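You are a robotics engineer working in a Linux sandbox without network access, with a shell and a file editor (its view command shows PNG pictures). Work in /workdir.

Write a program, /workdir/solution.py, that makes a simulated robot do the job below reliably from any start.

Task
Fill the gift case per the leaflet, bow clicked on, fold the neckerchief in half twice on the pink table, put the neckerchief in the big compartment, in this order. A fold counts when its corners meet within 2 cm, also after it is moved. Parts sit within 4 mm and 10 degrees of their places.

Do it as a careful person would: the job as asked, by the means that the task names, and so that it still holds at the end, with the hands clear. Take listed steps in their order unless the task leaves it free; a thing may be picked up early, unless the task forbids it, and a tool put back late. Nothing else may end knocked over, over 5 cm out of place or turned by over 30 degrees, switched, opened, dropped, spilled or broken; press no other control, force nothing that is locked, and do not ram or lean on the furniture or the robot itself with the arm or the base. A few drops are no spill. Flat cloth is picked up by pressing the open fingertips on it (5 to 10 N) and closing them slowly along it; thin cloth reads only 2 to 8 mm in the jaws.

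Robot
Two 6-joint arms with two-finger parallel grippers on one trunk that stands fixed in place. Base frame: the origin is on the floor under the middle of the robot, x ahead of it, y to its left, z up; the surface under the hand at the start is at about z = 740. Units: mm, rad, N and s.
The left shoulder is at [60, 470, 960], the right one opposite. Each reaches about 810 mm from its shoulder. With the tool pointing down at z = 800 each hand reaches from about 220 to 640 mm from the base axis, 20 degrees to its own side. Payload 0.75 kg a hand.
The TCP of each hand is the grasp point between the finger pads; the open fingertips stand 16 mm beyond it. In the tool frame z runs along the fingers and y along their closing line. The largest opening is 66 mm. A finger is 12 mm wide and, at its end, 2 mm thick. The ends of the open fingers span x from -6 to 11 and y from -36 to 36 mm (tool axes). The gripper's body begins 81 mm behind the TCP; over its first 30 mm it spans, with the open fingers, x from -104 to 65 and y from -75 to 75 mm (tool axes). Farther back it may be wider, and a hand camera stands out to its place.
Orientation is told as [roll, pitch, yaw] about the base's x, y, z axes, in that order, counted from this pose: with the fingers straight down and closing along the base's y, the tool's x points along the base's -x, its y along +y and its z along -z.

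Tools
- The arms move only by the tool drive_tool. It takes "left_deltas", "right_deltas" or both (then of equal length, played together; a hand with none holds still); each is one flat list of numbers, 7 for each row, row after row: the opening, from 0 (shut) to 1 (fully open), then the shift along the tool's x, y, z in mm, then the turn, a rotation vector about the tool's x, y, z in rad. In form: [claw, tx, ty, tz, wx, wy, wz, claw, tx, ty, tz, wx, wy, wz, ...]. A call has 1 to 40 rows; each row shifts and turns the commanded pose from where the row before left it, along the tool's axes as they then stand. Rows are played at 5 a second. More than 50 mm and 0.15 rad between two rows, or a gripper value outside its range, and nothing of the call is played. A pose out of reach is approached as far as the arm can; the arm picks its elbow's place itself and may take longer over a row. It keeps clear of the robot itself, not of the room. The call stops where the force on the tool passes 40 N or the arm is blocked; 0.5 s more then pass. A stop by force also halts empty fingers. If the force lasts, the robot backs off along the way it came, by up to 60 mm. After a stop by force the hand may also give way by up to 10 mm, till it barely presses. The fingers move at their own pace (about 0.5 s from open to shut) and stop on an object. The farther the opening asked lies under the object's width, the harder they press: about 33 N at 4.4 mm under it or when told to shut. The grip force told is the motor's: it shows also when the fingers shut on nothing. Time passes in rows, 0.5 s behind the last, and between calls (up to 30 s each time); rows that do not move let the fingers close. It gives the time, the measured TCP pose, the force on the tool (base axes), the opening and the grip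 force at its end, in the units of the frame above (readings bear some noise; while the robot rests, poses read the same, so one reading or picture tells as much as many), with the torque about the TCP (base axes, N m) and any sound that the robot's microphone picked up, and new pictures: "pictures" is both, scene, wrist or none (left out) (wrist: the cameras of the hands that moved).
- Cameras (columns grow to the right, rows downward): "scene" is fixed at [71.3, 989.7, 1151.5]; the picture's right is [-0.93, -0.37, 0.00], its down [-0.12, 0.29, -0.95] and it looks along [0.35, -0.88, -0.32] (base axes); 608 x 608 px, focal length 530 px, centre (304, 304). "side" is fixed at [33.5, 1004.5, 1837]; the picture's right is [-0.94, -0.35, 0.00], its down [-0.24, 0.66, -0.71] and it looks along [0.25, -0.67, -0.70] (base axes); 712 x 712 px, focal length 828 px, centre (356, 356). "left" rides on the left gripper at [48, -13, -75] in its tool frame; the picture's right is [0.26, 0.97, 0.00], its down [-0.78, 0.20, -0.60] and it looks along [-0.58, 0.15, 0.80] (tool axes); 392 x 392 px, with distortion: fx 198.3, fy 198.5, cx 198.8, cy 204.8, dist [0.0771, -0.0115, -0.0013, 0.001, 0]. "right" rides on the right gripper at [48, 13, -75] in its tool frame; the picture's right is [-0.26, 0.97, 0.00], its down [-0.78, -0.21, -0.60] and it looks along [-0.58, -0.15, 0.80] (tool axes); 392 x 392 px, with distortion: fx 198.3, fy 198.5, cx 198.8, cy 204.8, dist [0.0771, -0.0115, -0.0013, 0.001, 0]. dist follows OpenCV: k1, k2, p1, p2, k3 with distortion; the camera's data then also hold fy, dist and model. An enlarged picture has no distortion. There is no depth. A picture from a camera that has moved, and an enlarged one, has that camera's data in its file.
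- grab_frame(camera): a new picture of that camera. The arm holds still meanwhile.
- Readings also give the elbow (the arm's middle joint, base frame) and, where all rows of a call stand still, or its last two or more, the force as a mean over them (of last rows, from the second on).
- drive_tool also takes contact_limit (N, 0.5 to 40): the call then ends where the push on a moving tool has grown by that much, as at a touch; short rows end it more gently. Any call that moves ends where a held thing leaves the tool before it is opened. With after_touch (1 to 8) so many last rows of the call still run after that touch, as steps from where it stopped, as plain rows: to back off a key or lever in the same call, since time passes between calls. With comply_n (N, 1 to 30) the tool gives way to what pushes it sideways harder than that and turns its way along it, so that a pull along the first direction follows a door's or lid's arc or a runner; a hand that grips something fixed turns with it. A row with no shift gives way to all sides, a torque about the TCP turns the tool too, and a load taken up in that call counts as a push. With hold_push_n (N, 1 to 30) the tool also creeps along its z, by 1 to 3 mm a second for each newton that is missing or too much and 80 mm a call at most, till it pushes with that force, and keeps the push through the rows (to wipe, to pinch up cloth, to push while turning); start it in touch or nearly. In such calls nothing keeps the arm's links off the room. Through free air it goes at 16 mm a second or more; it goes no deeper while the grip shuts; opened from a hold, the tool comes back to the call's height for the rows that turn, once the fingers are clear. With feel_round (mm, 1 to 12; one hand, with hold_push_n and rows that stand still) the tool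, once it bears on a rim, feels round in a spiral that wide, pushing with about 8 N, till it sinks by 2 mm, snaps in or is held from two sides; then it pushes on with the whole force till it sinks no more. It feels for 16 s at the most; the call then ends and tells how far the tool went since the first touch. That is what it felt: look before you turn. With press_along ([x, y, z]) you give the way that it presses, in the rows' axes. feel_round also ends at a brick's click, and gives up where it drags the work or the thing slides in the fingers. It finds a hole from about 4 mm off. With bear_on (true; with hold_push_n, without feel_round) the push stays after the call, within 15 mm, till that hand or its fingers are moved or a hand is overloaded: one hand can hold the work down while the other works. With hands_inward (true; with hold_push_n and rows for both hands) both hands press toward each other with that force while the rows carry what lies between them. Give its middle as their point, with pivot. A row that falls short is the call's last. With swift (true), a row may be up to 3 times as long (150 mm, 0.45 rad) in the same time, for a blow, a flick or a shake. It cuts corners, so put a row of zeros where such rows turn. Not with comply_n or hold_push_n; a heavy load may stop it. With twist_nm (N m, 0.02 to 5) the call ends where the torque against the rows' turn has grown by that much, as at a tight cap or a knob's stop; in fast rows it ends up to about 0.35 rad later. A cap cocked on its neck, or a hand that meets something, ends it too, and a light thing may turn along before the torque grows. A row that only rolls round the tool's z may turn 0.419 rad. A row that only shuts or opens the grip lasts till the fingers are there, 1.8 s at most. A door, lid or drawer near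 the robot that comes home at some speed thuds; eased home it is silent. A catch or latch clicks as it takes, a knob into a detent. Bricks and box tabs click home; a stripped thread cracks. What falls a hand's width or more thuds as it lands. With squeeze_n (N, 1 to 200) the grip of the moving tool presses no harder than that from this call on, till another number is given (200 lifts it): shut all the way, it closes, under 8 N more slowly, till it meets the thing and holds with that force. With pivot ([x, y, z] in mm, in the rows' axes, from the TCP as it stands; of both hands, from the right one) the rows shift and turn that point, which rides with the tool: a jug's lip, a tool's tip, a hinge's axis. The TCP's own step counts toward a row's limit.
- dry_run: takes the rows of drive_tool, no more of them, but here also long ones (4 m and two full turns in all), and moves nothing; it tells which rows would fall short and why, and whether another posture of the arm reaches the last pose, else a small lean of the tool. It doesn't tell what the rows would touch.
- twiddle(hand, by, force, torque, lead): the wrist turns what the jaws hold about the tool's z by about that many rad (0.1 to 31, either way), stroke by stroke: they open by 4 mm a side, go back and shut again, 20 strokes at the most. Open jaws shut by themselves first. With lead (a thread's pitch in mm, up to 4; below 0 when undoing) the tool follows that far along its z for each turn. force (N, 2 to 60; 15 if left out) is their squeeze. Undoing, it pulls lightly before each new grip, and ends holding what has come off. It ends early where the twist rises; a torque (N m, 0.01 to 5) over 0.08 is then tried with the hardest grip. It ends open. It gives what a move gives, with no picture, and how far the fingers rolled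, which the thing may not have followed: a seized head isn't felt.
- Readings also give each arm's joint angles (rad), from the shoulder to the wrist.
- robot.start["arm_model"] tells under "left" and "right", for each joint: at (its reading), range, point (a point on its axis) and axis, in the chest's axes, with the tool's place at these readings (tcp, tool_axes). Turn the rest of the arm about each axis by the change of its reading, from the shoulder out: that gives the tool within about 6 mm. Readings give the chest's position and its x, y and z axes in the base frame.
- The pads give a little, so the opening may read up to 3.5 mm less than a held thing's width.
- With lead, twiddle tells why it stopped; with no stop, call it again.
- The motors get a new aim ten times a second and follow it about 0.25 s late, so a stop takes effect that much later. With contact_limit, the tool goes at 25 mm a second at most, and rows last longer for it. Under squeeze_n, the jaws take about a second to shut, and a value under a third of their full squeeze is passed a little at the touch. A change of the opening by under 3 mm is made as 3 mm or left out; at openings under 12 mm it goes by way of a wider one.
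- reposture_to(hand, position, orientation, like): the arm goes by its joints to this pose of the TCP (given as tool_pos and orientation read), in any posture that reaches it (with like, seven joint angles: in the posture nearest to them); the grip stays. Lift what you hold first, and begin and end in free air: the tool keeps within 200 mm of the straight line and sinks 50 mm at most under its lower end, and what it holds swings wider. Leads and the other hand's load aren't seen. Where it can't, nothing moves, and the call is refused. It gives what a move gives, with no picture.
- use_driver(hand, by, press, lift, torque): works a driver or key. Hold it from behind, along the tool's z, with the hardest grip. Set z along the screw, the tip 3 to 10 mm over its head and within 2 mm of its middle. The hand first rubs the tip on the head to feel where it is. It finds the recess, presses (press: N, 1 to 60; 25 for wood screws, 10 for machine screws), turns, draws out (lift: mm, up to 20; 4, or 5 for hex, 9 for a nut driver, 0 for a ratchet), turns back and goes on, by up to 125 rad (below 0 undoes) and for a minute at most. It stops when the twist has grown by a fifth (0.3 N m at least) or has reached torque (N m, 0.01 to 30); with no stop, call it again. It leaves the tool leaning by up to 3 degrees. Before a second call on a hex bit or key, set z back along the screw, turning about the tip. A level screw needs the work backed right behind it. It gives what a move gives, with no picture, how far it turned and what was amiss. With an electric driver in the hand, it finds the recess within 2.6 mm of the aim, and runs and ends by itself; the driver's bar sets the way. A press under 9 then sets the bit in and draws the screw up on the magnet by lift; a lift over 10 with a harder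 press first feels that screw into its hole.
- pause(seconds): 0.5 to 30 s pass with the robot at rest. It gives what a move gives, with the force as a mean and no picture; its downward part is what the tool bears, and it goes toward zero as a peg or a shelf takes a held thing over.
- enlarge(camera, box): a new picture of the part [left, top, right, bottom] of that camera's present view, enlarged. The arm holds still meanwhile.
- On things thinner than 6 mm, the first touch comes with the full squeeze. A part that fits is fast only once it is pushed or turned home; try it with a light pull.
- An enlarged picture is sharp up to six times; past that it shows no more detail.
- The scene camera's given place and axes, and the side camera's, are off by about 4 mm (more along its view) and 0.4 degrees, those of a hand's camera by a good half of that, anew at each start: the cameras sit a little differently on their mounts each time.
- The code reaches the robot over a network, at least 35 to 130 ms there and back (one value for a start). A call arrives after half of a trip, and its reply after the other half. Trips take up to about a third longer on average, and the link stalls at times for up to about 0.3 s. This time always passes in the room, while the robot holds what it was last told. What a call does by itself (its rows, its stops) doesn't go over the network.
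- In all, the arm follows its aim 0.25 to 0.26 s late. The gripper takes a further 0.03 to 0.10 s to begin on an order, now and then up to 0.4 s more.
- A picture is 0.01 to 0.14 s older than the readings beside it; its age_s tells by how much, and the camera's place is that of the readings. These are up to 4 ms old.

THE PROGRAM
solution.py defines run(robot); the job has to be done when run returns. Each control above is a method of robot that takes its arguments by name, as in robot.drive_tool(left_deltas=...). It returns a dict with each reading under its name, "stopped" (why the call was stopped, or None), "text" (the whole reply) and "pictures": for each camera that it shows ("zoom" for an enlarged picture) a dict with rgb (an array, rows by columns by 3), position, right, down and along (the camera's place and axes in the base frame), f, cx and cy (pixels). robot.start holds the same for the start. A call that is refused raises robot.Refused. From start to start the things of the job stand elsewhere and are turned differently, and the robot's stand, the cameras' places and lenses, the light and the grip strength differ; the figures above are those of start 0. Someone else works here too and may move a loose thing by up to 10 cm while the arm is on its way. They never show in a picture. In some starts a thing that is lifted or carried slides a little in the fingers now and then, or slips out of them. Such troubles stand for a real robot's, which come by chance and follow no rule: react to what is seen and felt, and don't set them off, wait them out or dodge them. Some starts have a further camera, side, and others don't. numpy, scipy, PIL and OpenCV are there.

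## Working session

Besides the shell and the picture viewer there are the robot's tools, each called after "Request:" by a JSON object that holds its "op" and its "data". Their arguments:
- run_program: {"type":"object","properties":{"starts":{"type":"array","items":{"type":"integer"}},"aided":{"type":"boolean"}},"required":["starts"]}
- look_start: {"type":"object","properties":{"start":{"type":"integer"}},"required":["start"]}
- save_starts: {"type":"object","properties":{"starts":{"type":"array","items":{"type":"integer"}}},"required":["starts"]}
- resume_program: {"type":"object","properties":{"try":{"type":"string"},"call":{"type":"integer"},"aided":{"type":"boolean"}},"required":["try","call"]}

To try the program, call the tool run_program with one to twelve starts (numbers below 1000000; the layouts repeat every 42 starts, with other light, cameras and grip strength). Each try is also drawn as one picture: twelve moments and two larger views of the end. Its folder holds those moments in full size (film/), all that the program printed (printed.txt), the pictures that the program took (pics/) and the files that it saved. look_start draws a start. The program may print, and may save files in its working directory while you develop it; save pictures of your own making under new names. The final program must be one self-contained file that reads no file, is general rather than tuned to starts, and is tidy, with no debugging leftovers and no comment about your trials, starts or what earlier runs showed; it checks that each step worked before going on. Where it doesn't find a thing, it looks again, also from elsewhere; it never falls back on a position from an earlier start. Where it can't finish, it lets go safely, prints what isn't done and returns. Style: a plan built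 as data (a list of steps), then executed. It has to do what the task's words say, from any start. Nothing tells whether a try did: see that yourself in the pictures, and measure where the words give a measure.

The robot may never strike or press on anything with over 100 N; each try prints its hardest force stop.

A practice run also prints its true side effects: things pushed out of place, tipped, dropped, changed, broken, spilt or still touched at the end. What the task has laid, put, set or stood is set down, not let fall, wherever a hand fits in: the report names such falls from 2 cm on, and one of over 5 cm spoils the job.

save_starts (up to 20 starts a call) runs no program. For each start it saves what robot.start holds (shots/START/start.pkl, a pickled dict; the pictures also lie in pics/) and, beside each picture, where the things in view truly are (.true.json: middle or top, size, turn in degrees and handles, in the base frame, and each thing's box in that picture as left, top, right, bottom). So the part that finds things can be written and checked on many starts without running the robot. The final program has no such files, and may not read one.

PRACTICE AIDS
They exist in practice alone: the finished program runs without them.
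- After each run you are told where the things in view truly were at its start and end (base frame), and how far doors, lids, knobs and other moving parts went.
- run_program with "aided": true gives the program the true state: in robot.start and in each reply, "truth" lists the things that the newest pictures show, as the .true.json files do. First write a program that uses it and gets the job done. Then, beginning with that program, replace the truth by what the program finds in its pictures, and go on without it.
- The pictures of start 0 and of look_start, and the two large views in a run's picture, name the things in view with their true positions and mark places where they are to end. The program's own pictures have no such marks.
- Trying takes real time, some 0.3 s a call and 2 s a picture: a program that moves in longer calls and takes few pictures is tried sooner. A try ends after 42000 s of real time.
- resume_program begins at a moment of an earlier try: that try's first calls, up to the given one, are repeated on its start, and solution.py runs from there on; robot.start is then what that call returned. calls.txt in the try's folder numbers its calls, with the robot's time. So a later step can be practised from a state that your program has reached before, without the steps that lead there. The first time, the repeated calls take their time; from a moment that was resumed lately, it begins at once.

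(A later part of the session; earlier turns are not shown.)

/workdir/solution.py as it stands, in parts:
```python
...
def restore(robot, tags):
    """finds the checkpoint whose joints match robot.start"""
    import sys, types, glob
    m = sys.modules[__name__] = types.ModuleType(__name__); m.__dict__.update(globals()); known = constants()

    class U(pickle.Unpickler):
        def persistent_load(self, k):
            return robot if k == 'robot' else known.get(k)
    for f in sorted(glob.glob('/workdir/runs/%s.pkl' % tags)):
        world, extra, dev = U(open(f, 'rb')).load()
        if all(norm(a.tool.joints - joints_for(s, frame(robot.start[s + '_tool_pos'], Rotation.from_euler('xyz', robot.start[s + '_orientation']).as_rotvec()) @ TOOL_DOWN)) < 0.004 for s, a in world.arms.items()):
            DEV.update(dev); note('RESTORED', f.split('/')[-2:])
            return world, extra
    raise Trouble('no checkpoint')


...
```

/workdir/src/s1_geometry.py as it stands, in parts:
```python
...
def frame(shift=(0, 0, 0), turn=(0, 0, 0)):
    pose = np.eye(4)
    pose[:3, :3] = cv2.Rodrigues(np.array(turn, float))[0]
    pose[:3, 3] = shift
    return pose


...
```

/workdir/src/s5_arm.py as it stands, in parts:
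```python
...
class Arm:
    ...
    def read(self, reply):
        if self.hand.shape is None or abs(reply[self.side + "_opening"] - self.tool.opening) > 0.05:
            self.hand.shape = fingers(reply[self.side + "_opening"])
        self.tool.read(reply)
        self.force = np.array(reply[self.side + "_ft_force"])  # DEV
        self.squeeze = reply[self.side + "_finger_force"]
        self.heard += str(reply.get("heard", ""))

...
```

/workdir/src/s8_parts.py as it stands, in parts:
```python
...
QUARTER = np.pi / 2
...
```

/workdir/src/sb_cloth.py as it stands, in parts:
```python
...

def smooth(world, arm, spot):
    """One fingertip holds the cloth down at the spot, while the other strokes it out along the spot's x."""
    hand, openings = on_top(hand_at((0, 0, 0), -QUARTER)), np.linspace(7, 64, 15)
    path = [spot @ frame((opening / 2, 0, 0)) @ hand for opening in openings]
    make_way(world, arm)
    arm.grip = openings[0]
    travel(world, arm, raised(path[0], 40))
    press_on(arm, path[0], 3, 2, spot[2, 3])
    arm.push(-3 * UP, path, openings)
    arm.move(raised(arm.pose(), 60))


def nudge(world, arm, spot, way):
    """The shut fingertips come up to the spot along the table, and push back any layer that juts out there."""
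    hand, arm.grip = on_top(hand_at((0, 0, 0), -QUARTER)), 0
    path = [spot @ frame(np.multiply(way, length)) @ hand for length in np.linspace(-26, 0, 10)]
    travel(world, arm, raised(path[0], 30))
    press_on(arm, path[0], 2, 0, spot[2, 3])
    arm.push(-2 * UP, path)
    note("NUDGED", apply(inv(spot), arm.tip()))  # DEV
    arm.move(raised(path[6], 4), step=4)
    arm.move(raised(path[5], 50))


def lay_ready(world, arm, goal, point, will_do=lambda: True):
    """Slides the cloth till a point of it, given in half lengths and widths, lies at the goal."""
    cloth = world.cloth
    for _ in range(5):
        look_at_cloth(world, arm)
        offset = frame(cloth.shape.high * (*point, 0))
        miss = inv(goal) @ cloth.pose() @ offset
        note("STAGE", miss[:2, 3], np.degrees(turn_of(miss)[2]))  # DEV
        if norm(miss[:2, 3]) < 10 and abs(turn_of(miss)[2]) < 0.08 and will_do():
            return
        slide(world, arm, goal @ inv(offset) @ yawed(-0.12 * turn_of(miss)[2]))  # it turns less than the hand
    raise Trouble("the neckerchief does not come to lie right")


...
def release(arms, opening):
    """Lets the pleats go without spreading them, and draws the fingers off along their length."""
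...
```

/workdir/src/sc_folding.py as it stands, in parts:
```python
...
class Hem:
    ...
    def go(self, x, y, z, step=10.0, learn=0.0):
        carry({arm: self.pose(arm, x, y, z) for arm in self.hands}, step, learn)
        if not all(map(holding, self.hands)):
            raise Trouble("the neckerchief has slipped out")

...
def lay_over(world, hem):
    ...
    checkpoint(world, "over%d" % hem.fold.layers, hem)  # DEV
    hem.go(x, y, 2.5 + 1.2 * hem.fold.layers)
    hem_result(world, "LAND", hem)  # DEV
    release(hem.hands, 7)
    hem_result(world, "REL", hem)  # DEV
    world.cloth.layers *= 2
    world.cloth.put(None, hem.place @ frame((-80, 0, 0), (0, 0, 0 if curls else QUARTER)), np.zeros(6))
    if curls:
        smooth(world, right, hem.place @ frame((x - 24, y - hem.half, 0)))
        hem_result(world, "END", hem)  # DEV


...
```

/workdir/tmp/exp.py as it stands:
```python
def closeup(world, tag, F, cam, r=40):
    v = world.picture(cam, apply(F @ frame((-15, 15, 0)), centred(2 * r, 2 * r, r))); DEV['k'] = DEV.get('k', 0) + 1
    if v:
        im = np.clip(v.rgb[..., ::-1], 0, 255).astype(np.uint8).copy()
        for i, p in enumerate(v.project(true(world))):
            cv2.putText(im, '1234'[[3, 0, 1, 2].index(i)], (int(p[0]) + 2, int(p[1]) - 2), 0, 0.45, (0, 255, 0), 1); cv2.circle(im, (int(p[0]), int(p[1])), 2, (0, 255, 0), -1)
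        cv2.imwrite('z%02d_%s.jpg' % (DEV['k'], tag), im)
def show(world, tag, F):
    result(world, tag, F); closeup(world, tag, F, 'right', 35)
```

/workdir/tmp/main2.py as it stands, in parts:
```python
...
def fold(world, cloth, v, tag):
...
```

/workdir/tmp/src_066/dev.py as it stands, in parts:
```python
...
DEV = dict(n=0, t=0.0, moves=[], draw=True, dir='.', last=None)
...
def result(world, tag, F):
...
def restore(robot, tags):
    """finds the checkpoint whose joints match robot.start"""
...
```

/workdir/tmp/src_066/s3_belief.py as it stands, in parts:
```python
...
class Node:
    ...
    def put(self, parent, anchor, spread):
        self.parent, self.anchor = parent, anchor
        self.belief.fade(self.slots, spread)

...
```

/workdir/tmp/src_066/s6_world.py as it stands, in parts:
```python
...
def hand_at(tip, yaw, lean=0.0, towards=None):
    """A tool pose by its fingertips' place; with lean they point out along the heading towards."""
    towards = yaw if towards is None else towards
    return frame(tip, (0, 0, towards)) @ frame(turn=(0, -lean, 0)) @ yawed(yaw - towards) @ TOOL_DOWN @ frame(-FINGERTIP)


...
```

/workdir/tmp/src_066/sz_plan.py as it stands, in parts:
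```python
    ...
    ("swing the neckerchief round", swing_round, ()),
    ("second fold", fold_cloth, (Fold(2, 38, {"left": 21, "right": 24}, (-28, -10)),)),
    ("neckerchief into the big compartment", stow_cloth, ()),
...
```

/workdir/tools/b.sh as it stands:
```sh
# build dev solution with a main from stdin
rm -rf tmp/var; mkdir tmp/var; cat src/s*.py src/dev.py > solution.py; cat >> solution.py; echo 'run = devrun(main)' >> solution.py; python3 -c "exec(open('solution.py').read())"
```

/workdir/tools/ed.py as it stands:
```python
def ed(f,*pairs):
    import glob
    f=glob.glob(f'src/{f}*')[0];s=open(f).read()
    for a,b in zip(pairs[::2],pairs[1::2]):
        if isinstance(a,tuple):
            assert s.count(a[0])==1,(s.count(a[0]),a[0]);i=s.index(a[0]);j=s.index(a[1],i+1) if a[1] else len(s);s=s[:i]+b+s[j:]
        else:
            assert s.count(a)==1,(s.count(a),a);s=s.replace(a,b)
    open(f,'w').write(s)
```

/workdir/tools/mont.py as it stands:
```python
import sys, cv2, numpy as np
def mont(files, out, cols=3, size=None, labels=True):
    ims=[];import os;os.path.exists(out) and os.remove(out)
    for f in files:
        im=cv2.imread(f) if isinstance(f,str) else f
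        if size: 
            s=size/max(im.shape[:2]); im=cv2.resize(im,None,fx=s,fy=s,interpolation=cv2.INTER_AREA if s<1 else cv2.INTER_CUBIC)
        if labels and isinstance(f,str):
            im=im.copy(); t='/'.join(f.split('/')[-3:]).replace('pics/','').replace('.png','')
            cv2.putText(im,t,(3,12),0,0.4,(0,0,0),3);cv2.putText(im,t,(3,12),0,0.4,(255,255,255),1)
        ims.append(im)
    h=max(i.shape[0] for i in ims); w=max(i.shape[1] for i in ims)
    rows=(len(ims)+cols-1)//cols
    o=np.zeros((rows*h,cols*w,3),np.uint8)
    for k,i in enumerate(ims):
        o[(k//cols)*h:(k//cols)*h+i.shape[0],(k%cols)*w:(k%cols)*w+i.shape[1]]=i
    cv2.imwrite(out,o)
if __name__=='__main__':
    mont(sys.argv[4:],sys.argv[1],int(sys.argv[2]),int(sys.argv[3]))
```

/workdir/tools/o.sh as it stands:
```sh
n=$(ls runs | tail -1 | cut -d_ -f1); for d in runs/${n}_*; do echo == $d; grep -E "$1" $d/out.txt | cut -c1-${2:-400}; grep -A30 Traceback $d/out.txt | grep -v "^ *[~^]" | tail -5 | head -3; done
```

```bash
cd /workdir && for d in runs/06[4-9]_* runs/070_*; do echo "== ${d#runs/}"; grep -E " gap " $d/out.txt | cut -d' ' -f2- | grep -v "^LAND" | sed -E 's/ xy [0-9]+//' | cut -c1-70 ; done 2>/dev/null | tail -150
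```

```text
END2 gap 5 [[1,0,2],[-3,2,2],[1,4,2]] [-2,-4] 32 0.21
FLAT4 gap 5 [[1,0,2],[-4,2,2],[-1,2,3]] [76,-76] 27 0.22
INCASE4 gap 7 [[1,-2,1],[-4,-2,2],[3,0,1]] [56,-57] 30 0.19
SLID4 gap 7 [[1,-2,1],[-4,-2,2],[3,0,1]] [79,-60] 27 0.19
== 064_start5
REL1 gap 26 [[-6,22,13],[-23,6,4]] [19,10] 17 0.41
END1 gap 27 [[-8,23,11],[-22,6,4]] [32,60] 17 0.41
== 064_start53
REL1 gap 12 [[0,-5,5],[8,9,1]] [-7,-4] 10 0.49
END1 gap 11 [[1,-4,4],[7,9,1]] [-5,-3] 10 0.49
REL2 gap 11 [[-4,-9,3],[-1,-3,2],[-5,-4,3]] [-4,4] 23 0.21
END2 gap 17 [[-5,-9,2],[7,-4,0],[9,0,0]] [-2,4] 24 0.21
FLAT4 gap 17 [[-5,-9,2],[6,-5,0],[9,0,0]] [65,-69] 18 0.21
INCASE4 gap 22 [[-4,-12,1],[6,-4,2],[12,3,1]] [40,-54] 28 0.19
SLID4 gap 21 [[-4,-11,1],[6,-3,2],[12,3,1]] [63,-57] 28 0.19
== 065_start17
== 066_start17
== 066_start18
REL1 gap 17 [[-3,-3,6],[-9,7,12]] [1,-7] 12 0.48
== 066_start25
REL1 gap 15 [[-3,-13,7],[1,6,0]] [-2,-5] 11 0.48
REL2 gap 20 [[-6,-2,1],[-16,-2,12],[-14,-2,12]] [-3,-5] 33 0.23
END2 gap 15 [[-6,-2,1],[-1,8,11],[-10,8,7]] [-4,-6] 32 0.23
FLAT4 gap 14 [[-5,-2,1],[-1,7,11],[-10,7,7]] [77,-73] 30 0.22
INCASE4 gap 16 [[-7,-5,0],[-2,5,11],[-6,8,7]] [80,-60] 32 0.20
FINAL4 gap 15 [[-7,-5,1],[-3,6,11],[-11,5,7]] [73,-60] 30 0.20
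== 066_start31
REL1 gap 11 [[-3,-3,8],[-1,5,10]] [-2,-4] 10 0.48
REL2 gap 19 [[0,1,3],[-11,9,12],[-11,-1,6]] [-5,-3] 32 0.22
END2 gap 9 [[0,2,0],[-1,8,5],[-1,3,6]] [1,-2] 32 0.23
FLAT4 gap 9 [[1,1,0],[1,7,6],[0,4,7]] [75,-76] 30 0.23
INCASE4 gap 15 [[0,-4,0],[-2,7,8],[5,7,9]] [78,-66] 36 0.21
FINAL4 gap 13 [[0,-4,0],[-3,8,5],[4,6,6]] [42,-68] 39 0.21
== 066_start5
== 066_start9
REL1 gap 11 [[-8,-2,8],[5,6,2]] [-1,-5] 10 0.49
== 067_start0
== 068_start17
REL1 gap 16 [[1,-4,7],[-14,8,3]] [17,-8] 11 0.50
REL2 gap 19 [[-1,-2,5],[-15,9,9],[-3,-6,8]] [-3,-1] 17 0.24
END4 gap 20 [[0,-1,6],[-14,8,9],[-6,-10,7]] [38,5] 17 0.24
FLAT4 gap 20 [[0,-2,5],[-14,9,9],[-10,-10,5]] [73,-84] 17 0.24
INCASE4 gap 17 [[-1,-4,5],[-14,3,9],[-6,-12,11]] [70,-65] 28 0.21
== 068_start18
REL1 gap 15 [[4,-8,12],[-1,5,4]] [0,-7] 12 0.48
REL2 gap 25 [[-4,-5,2],[-23,-4,9],[-19,-9,14]] [-3,1] 20 0.23
END4 gap 11 [[-2,-5,0],[-6,0,9],[-10,1,5]] [1,2] 19 0.23
FLAT4 gap 12 [[0,-4,0],[-5,1,6],[-9,1,6]] [78,-67] 17 0.22
INCASE4 gap 12 [[0,-6,0],[1,-1,7],[0,1,10]] [73,-54] 32 0.19
== 068_start47
REL1 gap 14 [[0,-5,8],[6,10,8]] [-2,-5] 9 0.48
REL2 gap 21 [[1,0,4],[0,3,7],[-20,-1,4]] [-7,-4] 25 0.23
END4 gap 20 [[0,0,1],[0,2,4],[-20,-3,4]] [38,3] 25 0.22
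FLAT4 gap 20 [[1,-1,1],[-1,1,4],[-19,1,4]] [60,-96] 23 0.22
INCASE4 gap 15 [[2,-2,0],[4,0,7],[-11,-2,5]] [70,-73] 34 0.19
== 068_start5
REL1 gap 10 [[-6,-5,6],[2,4,1]] [-1,-6] 9 0.48
REL2 gap 21 [[0,8,5],[-16,4,13],[-15,-4,7]] [-3,-4] 27 0.23
END4 gap 10 [[0,3,1],[-2,5,8],[-7,4,7]] [4,-4] 26 0.23
FLAT4 gap 10 [[0,2,1],[-2,4,8],[-8,3,6]] [78,-70] 25 0.23
INCASE4 gap 11 [[1,1,0],[-2,4,10],[-2,8,4]] [75,-67] 27 0.20
== 068_start51
REL1 gap 15 [[2,6,9],[4,11,10]] [1,-3] 10 0.48
REL2 gap 16 [[9,0,6],[0,-12,11],[-4,-5,8]] [-14,6] 23 0.23
END4 gap 18 [[9,-6,0],[1,-15,3],[10,1,5]] [-11,8] 18 0.23
FLAT4 gap 19 [[9,-8,0],[0,-16,4],[11,0,5]] [70,-73] 17 0.23
INCASE4 gap 23 [[9,-7,0],[3,-17,2],[16,2,4]] [65,-61] 25 0.20
== 068_start9
REL1 gap 8 [[0,4,0],[2,7,4]] [1,-5] 7 0.49
REL2 gap 12 [[8,1,1],[4,11,3],[1,3,5]] [-10,-3] 24 0.23
END4 gap 20 [[7,-1,0],[10,7,1],[17,11,0]] [-2,-3] 26 0.23
FLAT4 gap 20 [[6,-2,0],[10,1,1],[18,9,0]] [59,-85] 23 0.23
INCASE4 gap 27 [[7,-3,1],[12,0,2],[24,12,0]] [51,-71] 36 0.20
== 069_start17
REL1 gap 7 [[3,-3,3],[0,5,5]] [1,-6] 13 0.48
REL2 gap 30 [[27,8,1],[2,0,13],[0,-5,2]] [-20,-3] 20 0.24
END4 gap 28 [[27,8,1],[18,4,12],[5,4,3]] [-18,-2] 19 0.24
EDGE4 gap 29 [[28,7,1],[22,2,10],[16,5,5]] [-13,1] 20 0.23
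DIAG4 gap 28 [[28,5,1],[21,-7,7],[15,2,5]] [-4,-4] 20 0.24
== 069_start2
REL1 gap 8 [[-3,-3,7],[2,6,5]] [1,-4] 8 0.48
REL2 gap 246 [[3,3,3],[14,22,2],[-111,219,10]] [-22,-16] 37 0.29
END4 gap 245 [[4,0,5],[16,12,4],[-113,215,11]] [-20,-13] 36 0.29
== 069_start4
REL1 gap 11 [[-8,-2,3],[6,7,6]] [-2,-6] 9 0.49
REL2 gap 17 [[0,0,1],[-5,-4,16],[-11,2,9]] [-4,-4] 21 0.23
END4 gap 13 [[0,0,0],[7,0,11],[0,4,6]] [-7,-3] 18 0.24
DIAG4 gap 12 [[0,0,0],[7,-1,10],[3,2,7]] [-7,0] 15 0.23
EDGE4 gap 13 [[0,0,0],[9,0,9],[6,4,7]] [-10,1] 15 0.23
== 069_start47
REL1 gap 8 [[4,-4,0],[1,4,7]] [-2,-5] 8 0.50
REL2 gap 20 [[-2,-5,0],[-17,-1,11],[-12,-6,3]] [-2,1] 21 0.24
END4 gap 11 [[-1,-3,0],[1,4,7],[-4,-3,6]] [1,2] 22 0.24
EDGE4 gap 10 [[0,-3,0],[3,5,5],[4,2,7]] [0,3] 22 0.24
== 069_start51
== 069_start9
REL1 gap 10 [[-5,-1,7],[3,8,6]] [1,-3] 10 0.48
REL2 gap 16 [[1,7,6],[-6,-4,11],[-4,-1,16]] [-10,-5] 32 0.22
END4 gap 15 [[1,8,3],[-6,-6,7],[1,-2,8]] [-13,-5] 32 0.22
== 070_start12
REL1 gap 13 [[10,-6,6],[3,4,8]] [1,-4] 10 0.49
REL2 gap 24 [[-4,-11,0],[-12,-10,13],[-20,-12,4]] [1,5] 23 0.23
STROKE11_4 gap 17 [[-4,-12,0],[-7,-3,6],[-12,-10,5]] [0,5] 23 0.24
XPUSH4 gap 16 [[-3,-11,0],[-6,-3,6],[-11,-10,5]] [-2,5] 23 0.24
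YPUSH4 gap 16 [[-3,-11,0],[-5,-3,6],[-11,-10,5]] [-2,5] 23 0.24
FLAT4 gap 16 [[-3,-11,0],[-6,-4,6],[-11,-10,5]] [83,-66] 21 0.23
INCASE4 gap 13 [[-1,-13,0],[0,-5,6],[-1,-10,7]] [70,-65] 29 0.21
== 070_start14
REL1 gap 7 [[-6,-3,1],[3,7,2]] [1,-7] 11 0.49
REL2 gap 19 [[0,5,1],[-13,0,14],[-15,-6,3]] [-4,-3] 19 0.24
STROKE11_4 gap 11 [[1,3,0],[3,9,3],[-3,0,4]] [5,0] 20 0.23
XPUSH4 gap 11 [[1,4,1],[2,10,2],[-2,0,5]] [-4,-4] 20 0.23
YPUSH4 gap 11 [[1,4,1],[2,10,2],[-2,0,5]] [-4,-4] 20 0.23
FLAT4 gap 10 [[0,5,1],[2,9,2],[-4,1,5]] [76,-74] 17 0.23
INCASE4 gap 10 [[-2,2,1],[3,9,2],[3,2,3]] [75,-60] 32 0.20
== 070_start17
REL1 gap 16 [[-8,-5,13],[-6,9,7]] [9,-10] 13 0.49
REL2 gap 25 [[1,8,11],[-13,2,14],[-14,-9,2]] [-6,-1] 17 0.24
STROKE24_4 gap 23 [[1,8,10],[-12,4,14],[-12,-9,2]] [34,2] 18 0.23
STROKE6_4 gap 28 [[0,8,10],[-13,3,14],[-15,-13,1]] [73,11] 16 0.23
XPUSH4 gap 27 [[1,8,11],[-12,2,14],[-14,-11,1]] [49,8] 16 0.23
YPUSH4 gap 26 [[1,8,11],[-12,2,14],[-14,-11,2]] [49,8] 16 0.23
FLAT4 gap 26 [[3,7,10],[-12,5,14],[-17,-9,2]] [62,-94] 15 0.23
INCASE4 gap 23 [[3,10,9],[-11,7,15],[-9,-9,5]] [65,-79] 31 0.19
== 070_start2
REL1 gap 6 [[-3,-4,1],[4,4,2]] [-1,-5] 12 0.49
REL2 gap 24 [[-2,5,1],[-19,4,14],[-18,-2,7]] [-4,-4] 21 0.23
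STROKE11_4 gap 10 [[-1,4,1],[-2,6,6],[-9,0,4]] [-2,-4] 23 0.23
XPUSH4 gap 11 [[-1,5,1],[-2,5,6],[-9,1,6]] [-4,-4] 23 0.23
YPUSH4 gap 11 [[-1,5,1],[-2,5,6],[-9,1,6]] [-4,-4] 23 0.23
FLAT4 gap 12 [[-1,5,1],[-2,5,7],[-10,2,7]] [74,-80] 22 0.23
INCASE4 gap 9 [[-2,3,1],[-2,5,7],[-4,5,7]] [78,-70] 28 0.20
== 070_start6
REL1 gap 18 [[0,-7,16],[2,5,3]] [2,-5] 20 0.48
REL2 gap 26 [[1,5,7],[-9,-6,12],[-19,-12,9]] [-4,11] 17 0.24
STROKE24_4 gap 19 [[3,7,3],[-7,-4,4],[-15,2,6]] [-4,11] 18 0.24
STROKE6_4 gap 19 [[4,7,3],[-4,-9,4],[-15,3,5]] [-9,13] 17 0.24
XPUSH4 gap 19 [[4,7,3],[-4,-9,4],[-15,3,4]] [-9,13] 17 0.24
YPUSH4 gap 19 [[4,7,3],[-4,-9,4],[-15,3,4]] [-9,13] 17 0.24
FLAT4 gap 19 [[3,6,3],[-4,-9,5],[-15,2,5]] [77,-71] 17 0.23
INCASE4 gap 16 [[2,5,2],[-2,-7,3],[-12,5,4]] [82,-65] 24 0.21
== 070_start8
REL1 gap 16 [[0,-7,14],[1,7,2]] [1,-6] 14 0.49
REL2 gap 25 [[-1,1,14],[-7,3,10],[-22,-5,11]] [-6,-3] 25 0.23
STROKE24_4 gap 17 [[1,4,13],[-6,5,9],[-13,10,5]] [-3,-2] 24 0.23
STROKE6_4 gap 15 [[3,6,6],[-3,3,6],[-10,11,3]] [-3,-1] 24 0.23
XPUSH4 gap 14 [[1,6,6],[-3,3,6],[-10,10,3]] [-6,-2] 24 0.23
YPUSH4 gap 14 [[1,6,6],[-3,3,6],[-10,10,3]] [-6,-2] 24 0.23
FLAT4 gap 15 [[2,7,6],[-2,3,6],[-9,11,3]] [73,-77] 23 0.23
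INCASE4 gap 10 [[1,5,6],[-2,0,6],[-5,9,2]] [75,-66] 26 0.21
```

```bash
cd /workdir && python3 tools/mont.py tmp/m.png 4 380 runs/070_start17/z17* runs/070_start17/z18* runs/070_start12/z*STROKE* runs/070_start14/z*STROKE* runs/070_start2/z*STROKE* runs/070_start6/z*STROKE* runs/070_start8/z*STROKE24*
```

```text
(no output)
```

View /workdir/tmp/m.png

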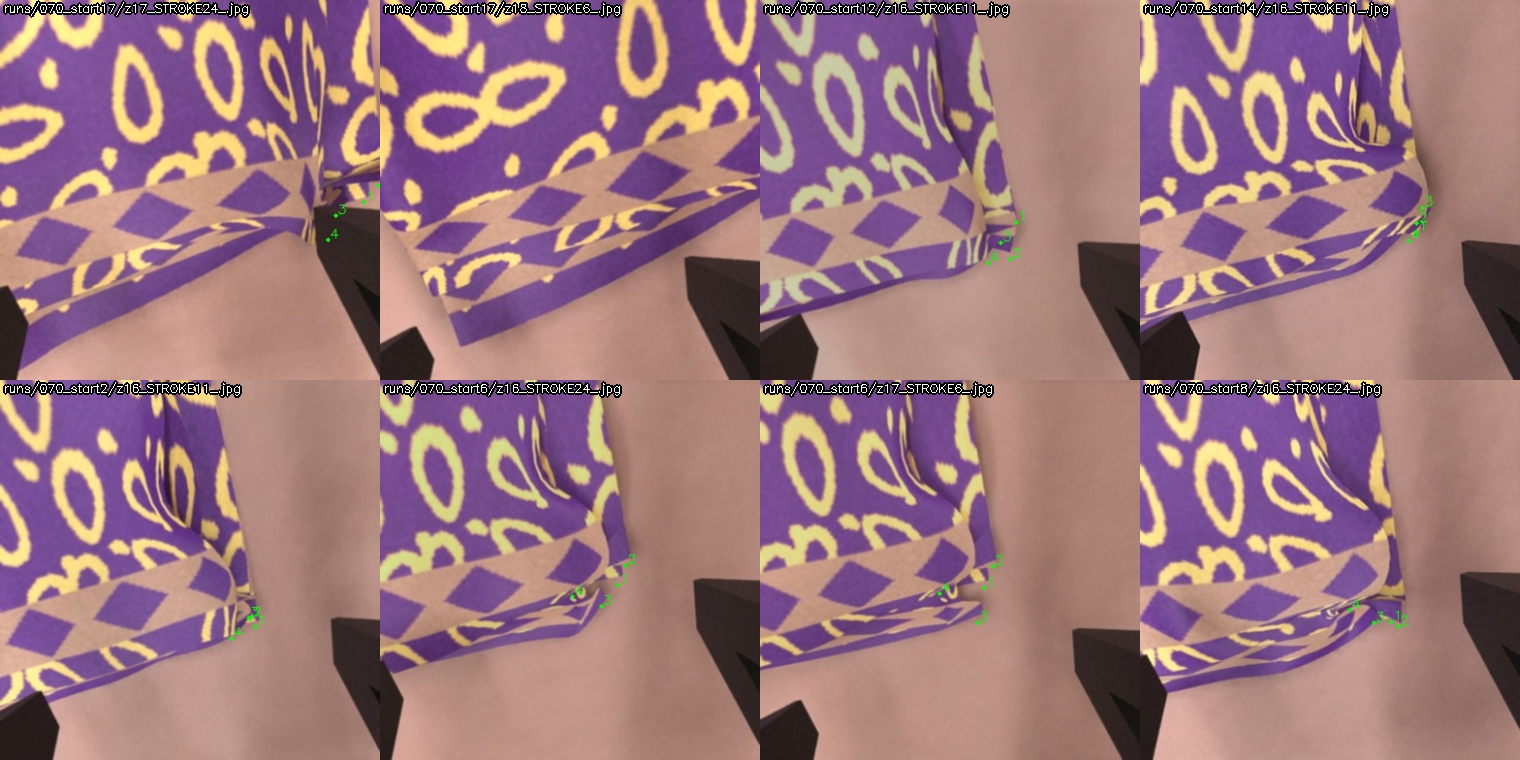

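```bash
cd /workdir && for d in runs/068_start17 runs/068_start47 runs/070_start17 runs/069_start17 runs/070_start12 runs/070_start14 runs/070_start2 runs/070_start6 runs/068_start18 runs/068_start5 runs/068_start9; do echo "== ${d#runs/}"; awk '/REL2/{f=1} f&&/touch/{print; n++} f&&/(END4|STROKE)/{print substr($0,1,70); exit}' $d/out.txt; done; grep -n "def feel_height" -A12 src/s3_belief.py; grep -n "class Tool" -A45 src/s3_belief.py | head -70
```

```text
== 068_start17
306 touch right [-0.9  0.1  1.8] [-1.3 -3.  -2.4] [-0.7 -0.5  4.9]
312 END4 gap 20 xy 20 [[0,-1,6],[-14,8,9],[-6,-10,7]] [38,5] 17 0.24
== 068_start47
298 touch right [0.5 0.1 1.9] [-2.9  0.3  2.5] [-1.  -1.5  7.4]
304 END4 gap 20 xy 20 [[0,0,1],[0,2,4],[-20,-3,4]] [38,3] 25 0.22
== 070_start17
304 touch right [-0.6 -1.7  1.9] [ 6.6 -3.1  2.9] [-1.3 -0.4  6.2]
310 STROKE24_4 gap 23 xy 22 [[1,8,10],[-12,4,14],[-12,-9,2]] [34,2] 18
== 069_start17
290 touch right [ 0.9 -0.2  1.7] [-7.8  4.7  0.9] [ 1.2  0.9 10.2]
296 END4 gap 28 xy 28 [[27,8,1],[18,4,12],[5,4,3]] [-18,-2] 19 0.24
== 070_start12
301 touch right [1.1 0.5 2.1] [-4.4  3.6 -1.3] [-0.7  0.   3.8]
307 STROKE11_4 gap 17 xy 16 [[-4,-12,0],[-7,-3,6],[-12,-10,5]] [0,5] 2
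== 070_start14
296 touch right [ 1.3 -0.2  2. ] [-0.9 -0.2  1. ] [-1.5 -2.5  8.6]
302 STROKE11_4 gap 11 xy 11 [[1,3,0],[3,9,3],[-3,0,4]] [5,0] 20 0.23
== 070_start2
297 touch right [1.5 0.6 2.1] [-2.8  1.5  3.8] [ 0.6 -0.1  4. ]
303 STROKE11_4 gap 10 xy 9 [[-1,4,1],[-2,6,6],[-9,0,4]] [-2,-4] 23 0.2
== 070_start6
313 touch right [0.7 0.8 1.9] [-3.6  2.8  4.8] [0.1 0.1 5. ]
320 STROKE24_4 gap 19 xy 18 [[3,7,3],[-7,-4,4],[-15,2,6]] [-4,11] 18 0
== 068_start18
297 touch right [-0.5 -1.   2. ] [ 3.1 -3.6  0.1] [0.9 0.9 6.2]
303 END4 gap 11 xy 10 [[-2,-5,0],[-6,0,9],[-10,1,5]] [1,2] 19 0.23
== 068_start5
298 touch right [-0.7 -1.2  2. ] [ 2.6 -4.3 -0.7] [-0.1  0.1  4.1]
305 END4 gap 10 xy 8 [[0,3,1],[-2,5,8],[-7,4,7]] [4,-4] 26 0.23
== 068_start9
316 touch right [ 0.1 -0.3  1.9] [ 2.4  0.9 -3.7] [-0.6 -0.6  4.8]
323 END4 gap 20 xy 20 [[7,-1,0],[10,7,1],[17,11,0]] [-2,-3] 26 0.23
118:    def feel_height(self, point, surprise):
119-        """Takes in that this point of the hand is so much higher than was believed."""
120-        self.belief.measure(np.r_[UP, np.cross(point, UP)] @ self.motions(), surprise, 0.7)
121-
122-    def readings_at(self, pose):
123-        """What the joints read when the hand truly is at pose."""
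124-        foot, offsets, tip = self.errors()
125-        return joints_for(self.side, inv(foot) @ pose @ inv(tip)) - offsets
80:class Tool:
81-    """Where a hand truly is: its joint readings, corrected for their offsets and a displaced mount."""
82-    WOBBLE = (0.5, 0.5, 0.4, 0.0025, 0.0025, 0.002)
83-
84-    def __init__(self, belief, side):
85-        self.belief, self.side = belief, side
86-        self.offsets = belief.add([0.03, 0.025, 0.025, 0.04, 0.04, 0.04])
87-        self.mount = Node(belief, None, frame(SHOULDERS[side]), (9, 9, 5, 0.008, 0.008, 0))
88-        self.wobble = belief.add(self.WOBBLE)
89-        self.joints, self.opening = np.zeros(6), FULL_OPENING
90-
91-    def read(self, reply):
92-        pose = frame(reply[self.side + "_tool_pos"],
93-                     Rotation.from_euler("xyz", reply[self.side + "_orientation"]).as_rotvec()) @ TOOL_DOWN
94-        joints = joints_for(self.side, pose)
95-        self.belief.fade(self.wobble, self.WOBBLE, 0.8 * np.exp(-norm(joints - self.joints) / 0.7))
96-        self.joints, self.opening = joints, reply[self.side + "_opening"]
97-
98-    def errors(self):
99-        """The corrections at the arm's foot, in its joints and at its tip."""
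100-        mean = self.belief.mean
101-        return (self.mount.local() @ frame(-SHOULDERS[self.side]), mean[self.offsets],
102-                frame(*mean[self.wobble].reshape(2, 3)))
103-
104-    def frames(self):
105-        foot, offsets, tip = self.errors()
106-        frames = [foot @ f for f in link_frames(self.side, self.joints + offsets)]
107-        return frames[:-1] + [frames[-1] @ tip]
108-
109-    def pose(self):
110-        return self.frames()[-1]
111-
112-    def motions(self):
113-        frames, motions = self.frames(), self.mount.motions()
114-        motions[:, self.offsets] = twists(*joint_axes(frames))
115-        motions[:, self.wobble] = free_twists(frames[-1][:3, :3], frames[-1][:3, 3])
116-        return motions
117-
118-    def feel_height(self, point, surprise):
119-        """Takes in that this point of the hand is so much higher than was believed."""
120-        self.belief.measure(np.r_[UP, np.cross(point, UP)] @ self.motions(), surprise, 0.7)
121-
122-    def readings_at(self, pose):
123-        """What the joints read when the hand truly is at pose."""
124-        foot, offsets, tip = self.errors()
125-        return joints_for(self.side, inv(foot) @ pose @ inv(tip)) - offsets
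```

```bash
cd /workdir && cat tmp/l.py; for x in "068_start17 303 312" "068_start47 295 304" "070_start17 301 310" "070_start12 298 307" "070_start2 294 303" "070_start14 293 302"; do set -- $x; echo == $1; python3 tmp/l.py runs/$1 $2 $3 | grep drive | cut -c1-200; done
```

```text
import pickle,sys,numpy as np
np.set_printoptions(precision=2,suppress=True,linewidth=200)
d,a,b=sys.argv[1],float(sys.argv[2]),float(sys.argv[3])
L=pickle.load(open(f'runs/{d}/log.pkl','rb'))
for i,(n,k,r) in enumerate(L):
    if a<=r.get('time_s',-1)<=b and n not in('grab_frame','enlarge'):
        s=[x for x in('left','right') if x+'_deltas' in k or k.get('hand')==x]
        print(i,n,r['time_s'],[len(k.get(x+'_deltas',[]))//7 for x in s],r['stopped'])
        for x in s: print('    ',x,r[x+'_tool_pos'],r[x+'_orientation'],r[x+'_opening'],r[x+'_ft_force'],r[x+'_joint angles'])
== 068_start17
== 068_start47
== 070_start17
== 070_start12
== 070_start2
== 070_start14Traceback (most recent call last):
  File "/workdir/tmp/l.py", line 4, in <module>
    L=pickle.load(open(f'runs/{d}/log.pkl','rb'))
                  ~~~~^^^^^^^^^^^^^^^^^^^^^^^^^^
FileNotFoundError: [Errno 2] No such file or directory: 'runs/runs/068_start17/log.pkl'
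Traceback (most recent call last):
  File "/workdir/tmp/l.py", line 4, in <module>
    L=pickle.load(open(f'runs/{d}/log.pkl','rb'))
                  ~~~~^^^^^^^^^^^^^^^^^^^^^^^^^^
FileNotFoundError: [Errno 2] No such file or directory: 'runs/runs/068_start47/log.pkl'
Traceback (most recent call last):
  File "/workdir/tmp/l.py", line 4, in <module>
    L=pickle.load(open(f'runs/{d}/log.pkl','rb'))
                  ~~~~^^^^^^^^^^^^^^^^^^^^^^^^^^
FileNotFoundError: [Errno 2] No such file or directory: 'runs/runs/070_start17/log.pkl'
Traceback (most recent call last):
  File "/workdir/tmp/l.py", line 4, in <module>
    L=pickle.load(open(f'runs/{d}/log.pkl','rb'))
                  ~~~~^^^^^^^^^^^^^^^^^^^^^^^^^^
FileNotFoundError: [Errno 2] No such file or directory: 'runs/runs/070_start12/log.pkl'
Traceback (most recent call last):
  File "/workdir/tmp/l.py", line 4, in <module>
    L=pickle.load(open(f'runs/{d}/log.pkl','rb'))
                  ~~~~^^^^^^^^^^^^^^^^^^^^^^^^^^
FileNotFoundError: [Errno 2] No such file or directory: 'runs/runs/070_start2/log.pkl'
Traceback (most recent call last):
  File "/workdir/tmp/l.py", line 4, in <module>
    L=pickle.load(open(f'runs/{d}/log.pkl','rb'))
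                  ~~~~^^^^^^^^^^^^^^^^^^^^^^^^^^
FileNotFoundError: [Errno 2] No such file or directory: 'runs/runs/070_start14/log.pkl'
```

```bash
cd /workdir && for x in "068_start17 305 311" "068_start47 297 303" "070_start17 303 309" "070_start12 300 306" "070_start2 296 302" "070_start14 295 301"; do set -- $x; echo == $1; python3 tmp/l.py $1 $2 $3 | grep right | cut -c1-92; done
```

```text
== 068_start17
     right [353.9, -224.6, 757.5] [0.033, 0.012, -1.707] 6.3 [-0.7, -0.5, 4.9] [0.703, 0.494
     right [381.1, -223.8, 757.6] [0.03, 0.016, -1.691] 63.0 [-4.2, -0.4, 8.5] [0.658, 0.539
== 068_start47
     right [380.0, -227.3, 757.5] [-0.016, 0.023, -1.8] 6.1 [-1.0, -1.5, 7.4] [0.635, 0.543,
     right [405.8, -226.1, 757.7] [-0.021, 0.028, -1.784] 63.4 [-3.6, -0.7, 8.2] [0.599, 0.5
== 070_start17
     right [364.8, -248.0, 757.9] [0.026, 0.007, -1.637] 5.9 [-1.3, -0.4, 6.2] [0.635, 0.485
     right [390.9, -245.3, 757.9] [0.033, 0.014, -1.628] 63.0 [-3.9, -2.1, 9.2] [0.6, 0.527,
== 070_start12
     right [409.4, -239.0, 759.0] [0.002, -0.007, -1.695] 6.1 [-0.7, 0.0, 3.8] [0.588, 0.583
     right [434.5, -238.7, 758.7] [-0.005, -0.008, -1.689] 64.3 [-4.6, -2.7, 9.0] [0.555, 0.
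== 070_start2
     right [416.2, -220.7, 760.0] [0.005, 0.057, -1.665] 7.3 [0.6, -0.1, 4.0] [0.592, 0.597,
     right [441.6, -218.9, 759.6] [0.001, 0.057, -1.653] 64.7 [-4.9, -2.7, 6.9] [0.562, 0.65
== 070_start14
     right [422.7, -233.0, 757.6] [-0.005, -0.009, -1.385] 5.1 [-1.5, -2.5, 8.6] [0.581, 0.6
     right [447.6, -224.7, 757.2] [-0.009, -0.009, -1.378] 63.7 [-5.7, -1.6, 9.5] [0.565, 0.
```

```bash
cd /workdir && cat > tmp/e.py <<'EOF'
exec(open('tools/ed.py').read())
ed('sb', ('def nudge', 'def lay_ready'), '',
 ('def smooth', '    path = [spot'), '''def smooth(world, arm, spot, tilt=0.04):
    """One fingertip holds the cloth down at the spot; the other, a little higher, strokes it out along the spot's x."""
    hand, openings = frame(turn=(0, -tilt, 0)) @ hand_at((0, 0, 0), -QUARTER), np.linspace(7, 64, 15)
''', "spot @ frame((opening / 2, 0, 0)) @ hand for", "spot @ frame((opening / 2, 0, tilt * opening / 2)) @ hand for")
ed('sc', "hem.place @ frame((x - 24, y - hem.half, 0))", "hem.place @ frame((x - 22, y - 3 - hem.half, 0))")
ed('sz', "(-28, -10)", "(-31, -10)")
EOF
python3 tmp/e.py; grep -n "def fingers" -A12 src/s2_shapes.py; grep CHECKPOINT runs/070_start17/out.txt runs/068_start47/out.txt runs/070_start6/out.txt; cat > tmp/e2.py <<'EOF'
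def main(robot):
    DEV.update(draw=False, shots=False)
    world, hem = restore(robot, TAG)
    right = world.arms['right']
    x, y = -32, -10
    hem.go(x, y, 2.5 + 1.2 * hem.fold.layers)
    release(hem.hands, 7)
    F = hem.place @ frame((0, -hem.half - hem.fold.insets["right"], 0))
    result(world, 'REL', F)
    world.cloth.layers *= 2
    world.cloth.put(None, hem.place @ frame((-80, 0, 0)), np.zeros(6))
    for tilt in TILTS:
        smooth(world, right, F @ frame((-54, 11, 0)), tilt)
        show(world, 'T%.2f_' % tilt, F)
TAG = '070_start17/cp_over2'
TILTS = (0.06, 0.04, 0.02)
EOF
cat tmp/exp.py tmp/e2.py | sh tools/b.sh
```

```text
105:def fingers(opening):
106-    """Both fingers in the tool frame."""
107-    blade = np.vstack([block((-0.65, 9.7), (0, 0.25), (16,)), block((20.1,), (3.7, 22.5), (-35,)),
108-                       block((-25.9,), (7, 11), (-55,))])
109-    knuckle = np.vstack([block((21.4 + 7.1 * np.cos(a),), (9.6, 25), (-48.8 + 7.1 * np.sin(a),))
110-                         for a in np.radians([-10, 20, 50, 80, 110, 150, 200])])
111-    root = np.vstack([block((28.2,), (9.1, 26), (-49.8,)), block((-29,), (6, 25), (-55, -70)),
112-                      block((23,), (9.1, 27), (-70,))])
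113-    return Shape([((points + (0, opening / 2, 0)) * (1, side, 1), colour) for side in (1, -1)
114-                  for points, colour in ((blade, "black"), (knuckle, "black"), (root, None))])
115-
116-
117-# The case's frame lies on the table under its middle; x points to the wall with pin and clip.
runs/070_start17/out.txt:160 CHECKPOINT over1 101
runs/070_start17/out.txt:179 CHECKPOINT fold1 111
runs/070_start17/out.txt:282 CHECKPOINT over2 169
runs/070_start17/out.txt:358 CHECKPOINT fold2 219
runs/070_start17/out.txt:440 CHECKPOINT ready 255
runs/068_start47/out.txt:148 CHECKPOINT over1 94
runs/068_start47/out.txt:168 CHECKPOINT fold1 106
runs/068_start47/out.txt:272 CHECKPOINT over2 166
runs/068_start47/out.txt:313 CHECKPOINT fold2 190
runs/068_start47/out.txt:392 CHECKPOINT ready 230
runs/070_start6/out.txt:161 CHECKPOINT over1 93
runs/070_start6/out.txt:186 CHECKPOINT fold1 103
runs/070_start6/out.txt:291 CHECKPOINT over2 159
runs/070_start6/out.txt:372 CHECKPOINT fold2 210
runs/070_start6/out.txt:431 CHECKPOINT ready 236
```

Request:
{"op": "resume_program", "data": {"try": "070_start17", "call": 169, "aided": true}}

```text
start 17: the program ran to its end; ended at 336 s after 34 calls; force stops 0; side effects: none; picture: runs/071_start17/film.png
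truly, at the start (base frame, mm): long divider middle [415.0, 202.0, 765.0], turned 0.0 degrees; short divider middle [285.0, 333.0, 765.0], turned -90.0 degrees; short divider middle [285.0, 297.0, 765.0], turned -90.0 degrees; short divider middle [285.0, 261.0, 765.0], turned -90.0 degrees; greeting card middle [285.0, 369.0, 767.0], turned 0.0 degrees; soap box middle [437.0, 489.0, 779.0], turned 96.0 degrees; rose water bottle middle [450.0, 307.0, 785.0], turned -84.0 degrees; amber oil bottle middle [458.0, 409.0, 785.0], turned 64.0 degrees; incense box middle [650.0, 324.0, 779.0], turned 66.0 degrees; red bow middle [556.0, 283.0, 752.0], turned -3.0 degrees; neckerchief middle [465.0, -291.0, 740.0], its own corners [[280.0, -138.0, 740.0], [313.0, -476.0, 740.0], [651.0, -443.0, 740.0], [618.0, -106.0, 743.0]], 100% lying open; pink table top [580.0, -70.0, 740.0], turned -90.0 degrees; big compartment top [447.0, 45.0, 746.0], turned -90.0 degrees; gift case middle [415.0, 45.0, 765.0], turned -90.0 degrees; gift case leaflet middle [695.0, -72.0, 873.0], turned -89.0 degrees
truly, at the end (base frame, mm): long divider middle [415.0, 202.0, 765.0], turned 0.0 degrees; short divider middle [285.0, 333.0, 765.0], turned -90.0 degrees; short divider middle [285.0, 297.0, 765.0], turned -90.0 degrees; short divider middle [285.0, 261.0, 765.0], turned -90.0 degrees; greeting card middle [285.0, 369.0, 767.0], turned 0.0 degrees; soap box middle [437.0, 489.0, 779.0], turned 96.0 degrees; rose water bottle middle [450.0, 307.0, 785.0], turned -84.0 degrees; amber oil bottle middle [458.0, 409.0, 785.0], turned 64.0 degrees; incense box middle [650.0, 324.0, 779.0], turned 66.0 degrees; red bow middle [556.0, 283.0, 752.0], turned -3.0 degrees; neckerchief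 middle [333.0, -200.0, 743.0], its own corners [[401.0, -261.0, 747.0], [396.0, -256.0, 748.0], [380.0, -271.0, 740.0], [399.0, -266.0, 740.0]], 24% lying open; pink table top [580.0, -70.0, 740.0], turned -90.0 degrees; big compartment top [426.0, 67.0, 746.0], turned -90.0 degrees; gift case middle [394.0, 67.0, 765.0], turned -90.0 degrees; gift case leaflet middle [695.0, -72.0, 873.0], turned -89.0 degrees
```

```bash
cd /workdir && sh tools/o.sh ' gap|TROUBLE|STOP|touch' 120
```

```text
== runs/071_start17
290 REL2 gap 21 xy 20 [[1,8,11],[-14,4,14],[-13,-6,3]] [-6,-2] 17 0.24
304 touch right [-1.4 -0.9  2. ] [ 6.6 -1.  -4. ] [1.  0.7 4.9]
310 T0.06_4 gap 28 xy 27 [[1,7,10],[-6,8,12],[-19,-10,3]] [-9,0] 17 0.24
317 touch right [0.6 0.5 1.9] [ 1.4  4.1 -6.4] [ 0.8 -0.1  6.3]
323 T0.04_4 gap 27 xy 26 [[1,6,9],[-4,11,9],[-20,-8,2]] [-13,1] 17 0.24
330 touch right [1.2 1.  1.9] [-4.1  8.4  2.1] [0.8 0.3 7.9]
336 T0.02_4 gap 24 xy 23 [[2,5,7],[-4,10,8],[-19,-7,0]] [-18,4] 17 0.24
```

```bash
cd /workdir && python3 tools/mont.py tmp/m.png 3 420 runs/071_start17/z*.jpg
```

```text
(no output)
```

View /workdir/tmp/m.png

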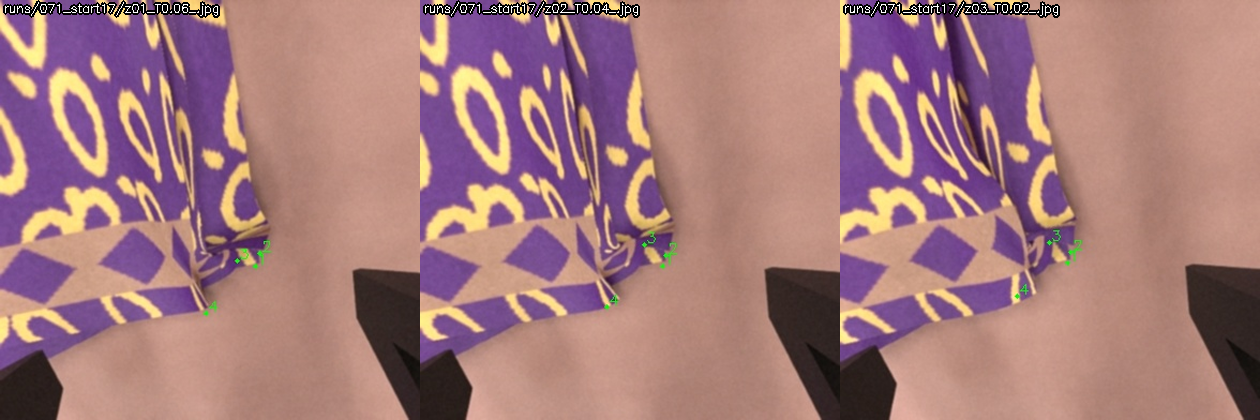

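```bash
cd /workdir && cat > tools/stat.py <<'EOF'
import re,glob,sys,json,numpy as np,itertools
first=int(sys.argv[1]); last=int(sys.argv[2]) if len(sys.argv)>2 else 999
rows=[]
for d in sorted(glob.glob('runs/*')):
    n=int(d[5:8])
    if n<first or n>last: continue
    try: t=open(d+'/out.txt').read(); s=open(d+'/solution.py').read()
    except: continue
    if 'RESTORED' in t: continue
    m=re.findall(r'PLAN\[14\]\[2\]\[0\].landing = \((-?\d+), (-?\d+)',s) or re.findall(r'Fold\(2, \d+, \{[^}]*\}, \((-?\d+), (-?\d+)',s)
    if not m: continue
    r={'d':d[5:],'land':np.array(m[-1],int)}
    for tag,a,b in re.findall(r'\d+ (\S+) gap \d+ (?:xy \d+ )?(\[\[\S+\]\]) (\[\S+\])',t):
        a=np.array(json.loads(a))
        if len(a)==3: r.setdefault(re.sub(r'[\d_.]','',tag).replace('STROKE','END'),(a,np.array(json.loads(b))))
    if 'REL' in r and abs(r['REL'][0]).max()<60: rows.append(r)
def gap(a,k=3,side=False):
    c=np.r_[a,[[0,0,0]]][:,:k]
    return max(np.linalg.norm(c[i]-c[j]) for i,j in ([(0,1),(1,2),(2,3),(3,0)] if side else itertools.combinations(range(4),2)))
print(len(rows),[(r['d'][:3],*r['land'].tolist()) for r in rows[::6]])
for tag in ('REL','END','INCASE'):
    R=[r for r in rows if tag in r and (tag=='REL' or 'END' not in r or r['END'][1][0]-r['REL'][1][0]<20)]
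    if not R: continue
    A=lambda x,y:np.array([r[tag][0]+np.outer([0,1,1],[*((x,y)-r['land']),0]) for r in R])
    best=min((np.mean([gap(a)**4 for a in A(x,y)]),x,y) for x in range(-45,0) for y in range(-20,5))
    a=A(*best[1:])
    print(tag,len(R),'best landing',best[1:],'mean',a.mean(0).round().tolist(),'sd',a.std(0).round().tolist())
    print('  3D',sorted(int(round(gap(b))) for b in a)); print('  >20: 3D %d xy %d side3D %d'%(sum(gap(b)>20 for b in a),sum(gap(b,2)>20 for b in a),sum(gap(b,3,True)>20 for b in a)))
EOF
python3 tools/stat.py 60
```

```text
35 [('062', -30, -7), ('063', -30, -11), ('064', -26, -10), ('066', -28, -10), ('068', -28, -10), ('070', -32, -10)]
REL 35 best landing (-22, -9) mean [[0.0, 0.0, 4.0], [-2.0, 1.0, 11.0], [-4.0, -3.0, 7.0]] sd [[7.0, 6.0, 4.0], [9.0, 6.0, 4.0], [10.0, 5.0, 4.0]]
  3D [9, 10, 11, 13, 14, 14, 15, 16, 16, 16, 16, 16, 16, 16, 16, 17, 17, 17, 17, 17, 17, 17, 18, 19, 19, 19, 20, 20, 21, 21, 22, 26, 28, 29, 30]
  >20: 3D 7 xy 5 side3D 7
END 32 best landing (-27, -9) mean [[0.0, -0.0, 1.0], [1.0, 2.0, 6.0], [-2.0, 1.0, 5.0]] sd [[7.0, 6.0, 2.0], [6.0, 6.0, 4.0], [9.0, 6.0, 2.0]]
  3D [6, 9, 9, 10, 10, 10, 11, 11, 12, 13, 13, 13, 14, 14, 14, 14, 14, 14, 14, 14, 15, 15, 16, 16, 17, 17, 18, 22, 24, 26, 28, 29]
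  >20: 3D 5 xy 4 side3D 5
INCASE 21 best landing (-32, -14) mean [[-1.0, -4.0, 1.0], [-3.0, -4.0, 5.0], [-2.0, -2.0, 5.0]] sd [[4.0, 6.0, 1.0], [5.0, 6.0, 3.0], [8.0, 5.0, 3.0]]
  3D [7, 8, 10, 10, 11, 11, 11, 12, 12, 12, 12, 13, 13, 14, 15, 16, 16, 17, 17, 22, 23]
  >20: 3D 2 xy 2 side3D 2
```

```bash
cd /workdir && cat >> tools/stat.py <<'EOF'
for r in rows:
    sh=np.outer([0,1,1],[*((-29,-10)-r['land']),0])
    if any(gap(r[t][0]+sh)>18.5 for t in ('END','INCASE') if t in r):
        t=open('runs/'+r['d']+'/out.txt').read()
        print(r['d'],r['land'],re.findall(r'(?:REL1|END1) gap \d+ (?:xy \d+ )?(\S+)',t)[-1:],*[k+str(r[k][0].tolist()).replace(' ','') for k in ('LAND','REL','END','INCASE') if k in r])
EOF
python3 tools/stat.py 60 | tail -n +11
```

```text
062_start1 [-30  -7] ['[[-14,10,0],[-11,-10,0]]'] REL[[7,6,0],[19,3,11],[16,-5,9]] END[[9,7,0],[1,-8,6],[4,-19,5]]
062_start20 [-30  -7] ['[[6,-13,0],[8,2,12]]'] REL[[-8,-9,0],[-14,2,24],[-16,10,13]] END[[-7,-3,0],[5,10,15],[-5,9,3]]
062_start22 [-30  -7] ['[[-4,-12,4],[5,7,0]]'] REL[[-10,2,2],[-20,3,9],[-29,-4,4]] END[[-10,2,1],[-17,2,2],[-28,4,8]]
064_start53 [-26 -10] ['[[1,-4,4],[7,9,1]]'] LAND[[-3,-8,4],[-16,-2,18],[-21,-2,12]] REL[[-4,-9,3],[-1,-3,2],[-5,-4,3]] END[[-5,-9,2],[7,-4,0],[9,0,0]] INCASE[[-4,-12,1],[6,-4,2],[12,3,1]]
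068_start17 [-28 -10] ['[[1,-4,7],[-14,8,3]]'] LAND[[-1,-2,5],[-25,9,12],[-19,0,25]] REL[[-1,-2,5],[-15,9,9],[-3,-6,8]] END[[0,-1,6],[-14,8,9],[-6,-10,7]] INCASE[[-1,-4,5],[-14,3,9],[-6,-12,11]]
068_start47 [-28 -10] ['[[0,-5,8],[6,10,8]]'] LAND[[1,1,5],[-28,-3,20],[-22,1,15]] REL[[1,0,4],[0,3,7],[-20,-1,4]] END[[0,0,1],[0,2,4],[-20,-3,4]] INCASE[[2,-2,0],[4,0,7],[-11,-2,5]]
068_start51 [-28 -10] ['[[2,6,9],[4,11,10]]'] LAND[[8,-3,9],[-3,-8,15],[-13,-3,17]] REL[[9,0,6],[0,-12,11],[-4,-5,8]] END[[9,-6,0],[1,-15,3],[10,1,5]] INCASE[[9,-7,0],[3,-17,2],[16,2,4]]
068_start9 [-28 -10] ['[[0,4,0],[2,7,4]]'] LAND[[9,3,0],[-15,7,20],[-17,3,17]] REL[[8,1,1],[4,11,3],[1,3,5]] END[[7,-1,0],[10,7,1],[17,11,0]] INCASE[[7,-3,1],[12,0,2],[24,12,0]]
069_start17 [-28 -10] ['[[3,-3,3],[0,5,5]]'] LAND[[26,7,2],[-14,-1,17],[-8,-6,12]] REL[[27,8,1],[2,0,13],[0,-5,2]] END[[27,8,1],[18,4,12],[5,4,3]]
070_start17 [-32 -10] ['[[-8,-5,13],[-6,9,7]]'] REL[[1,8,11],[-13,2,14],[-14,-9,2]] END[[1,8,10],[-12,4,14],[-12,-9,2]] INCASE[[3,10,9],[-11,7,15],[-9,-9,5]]
```

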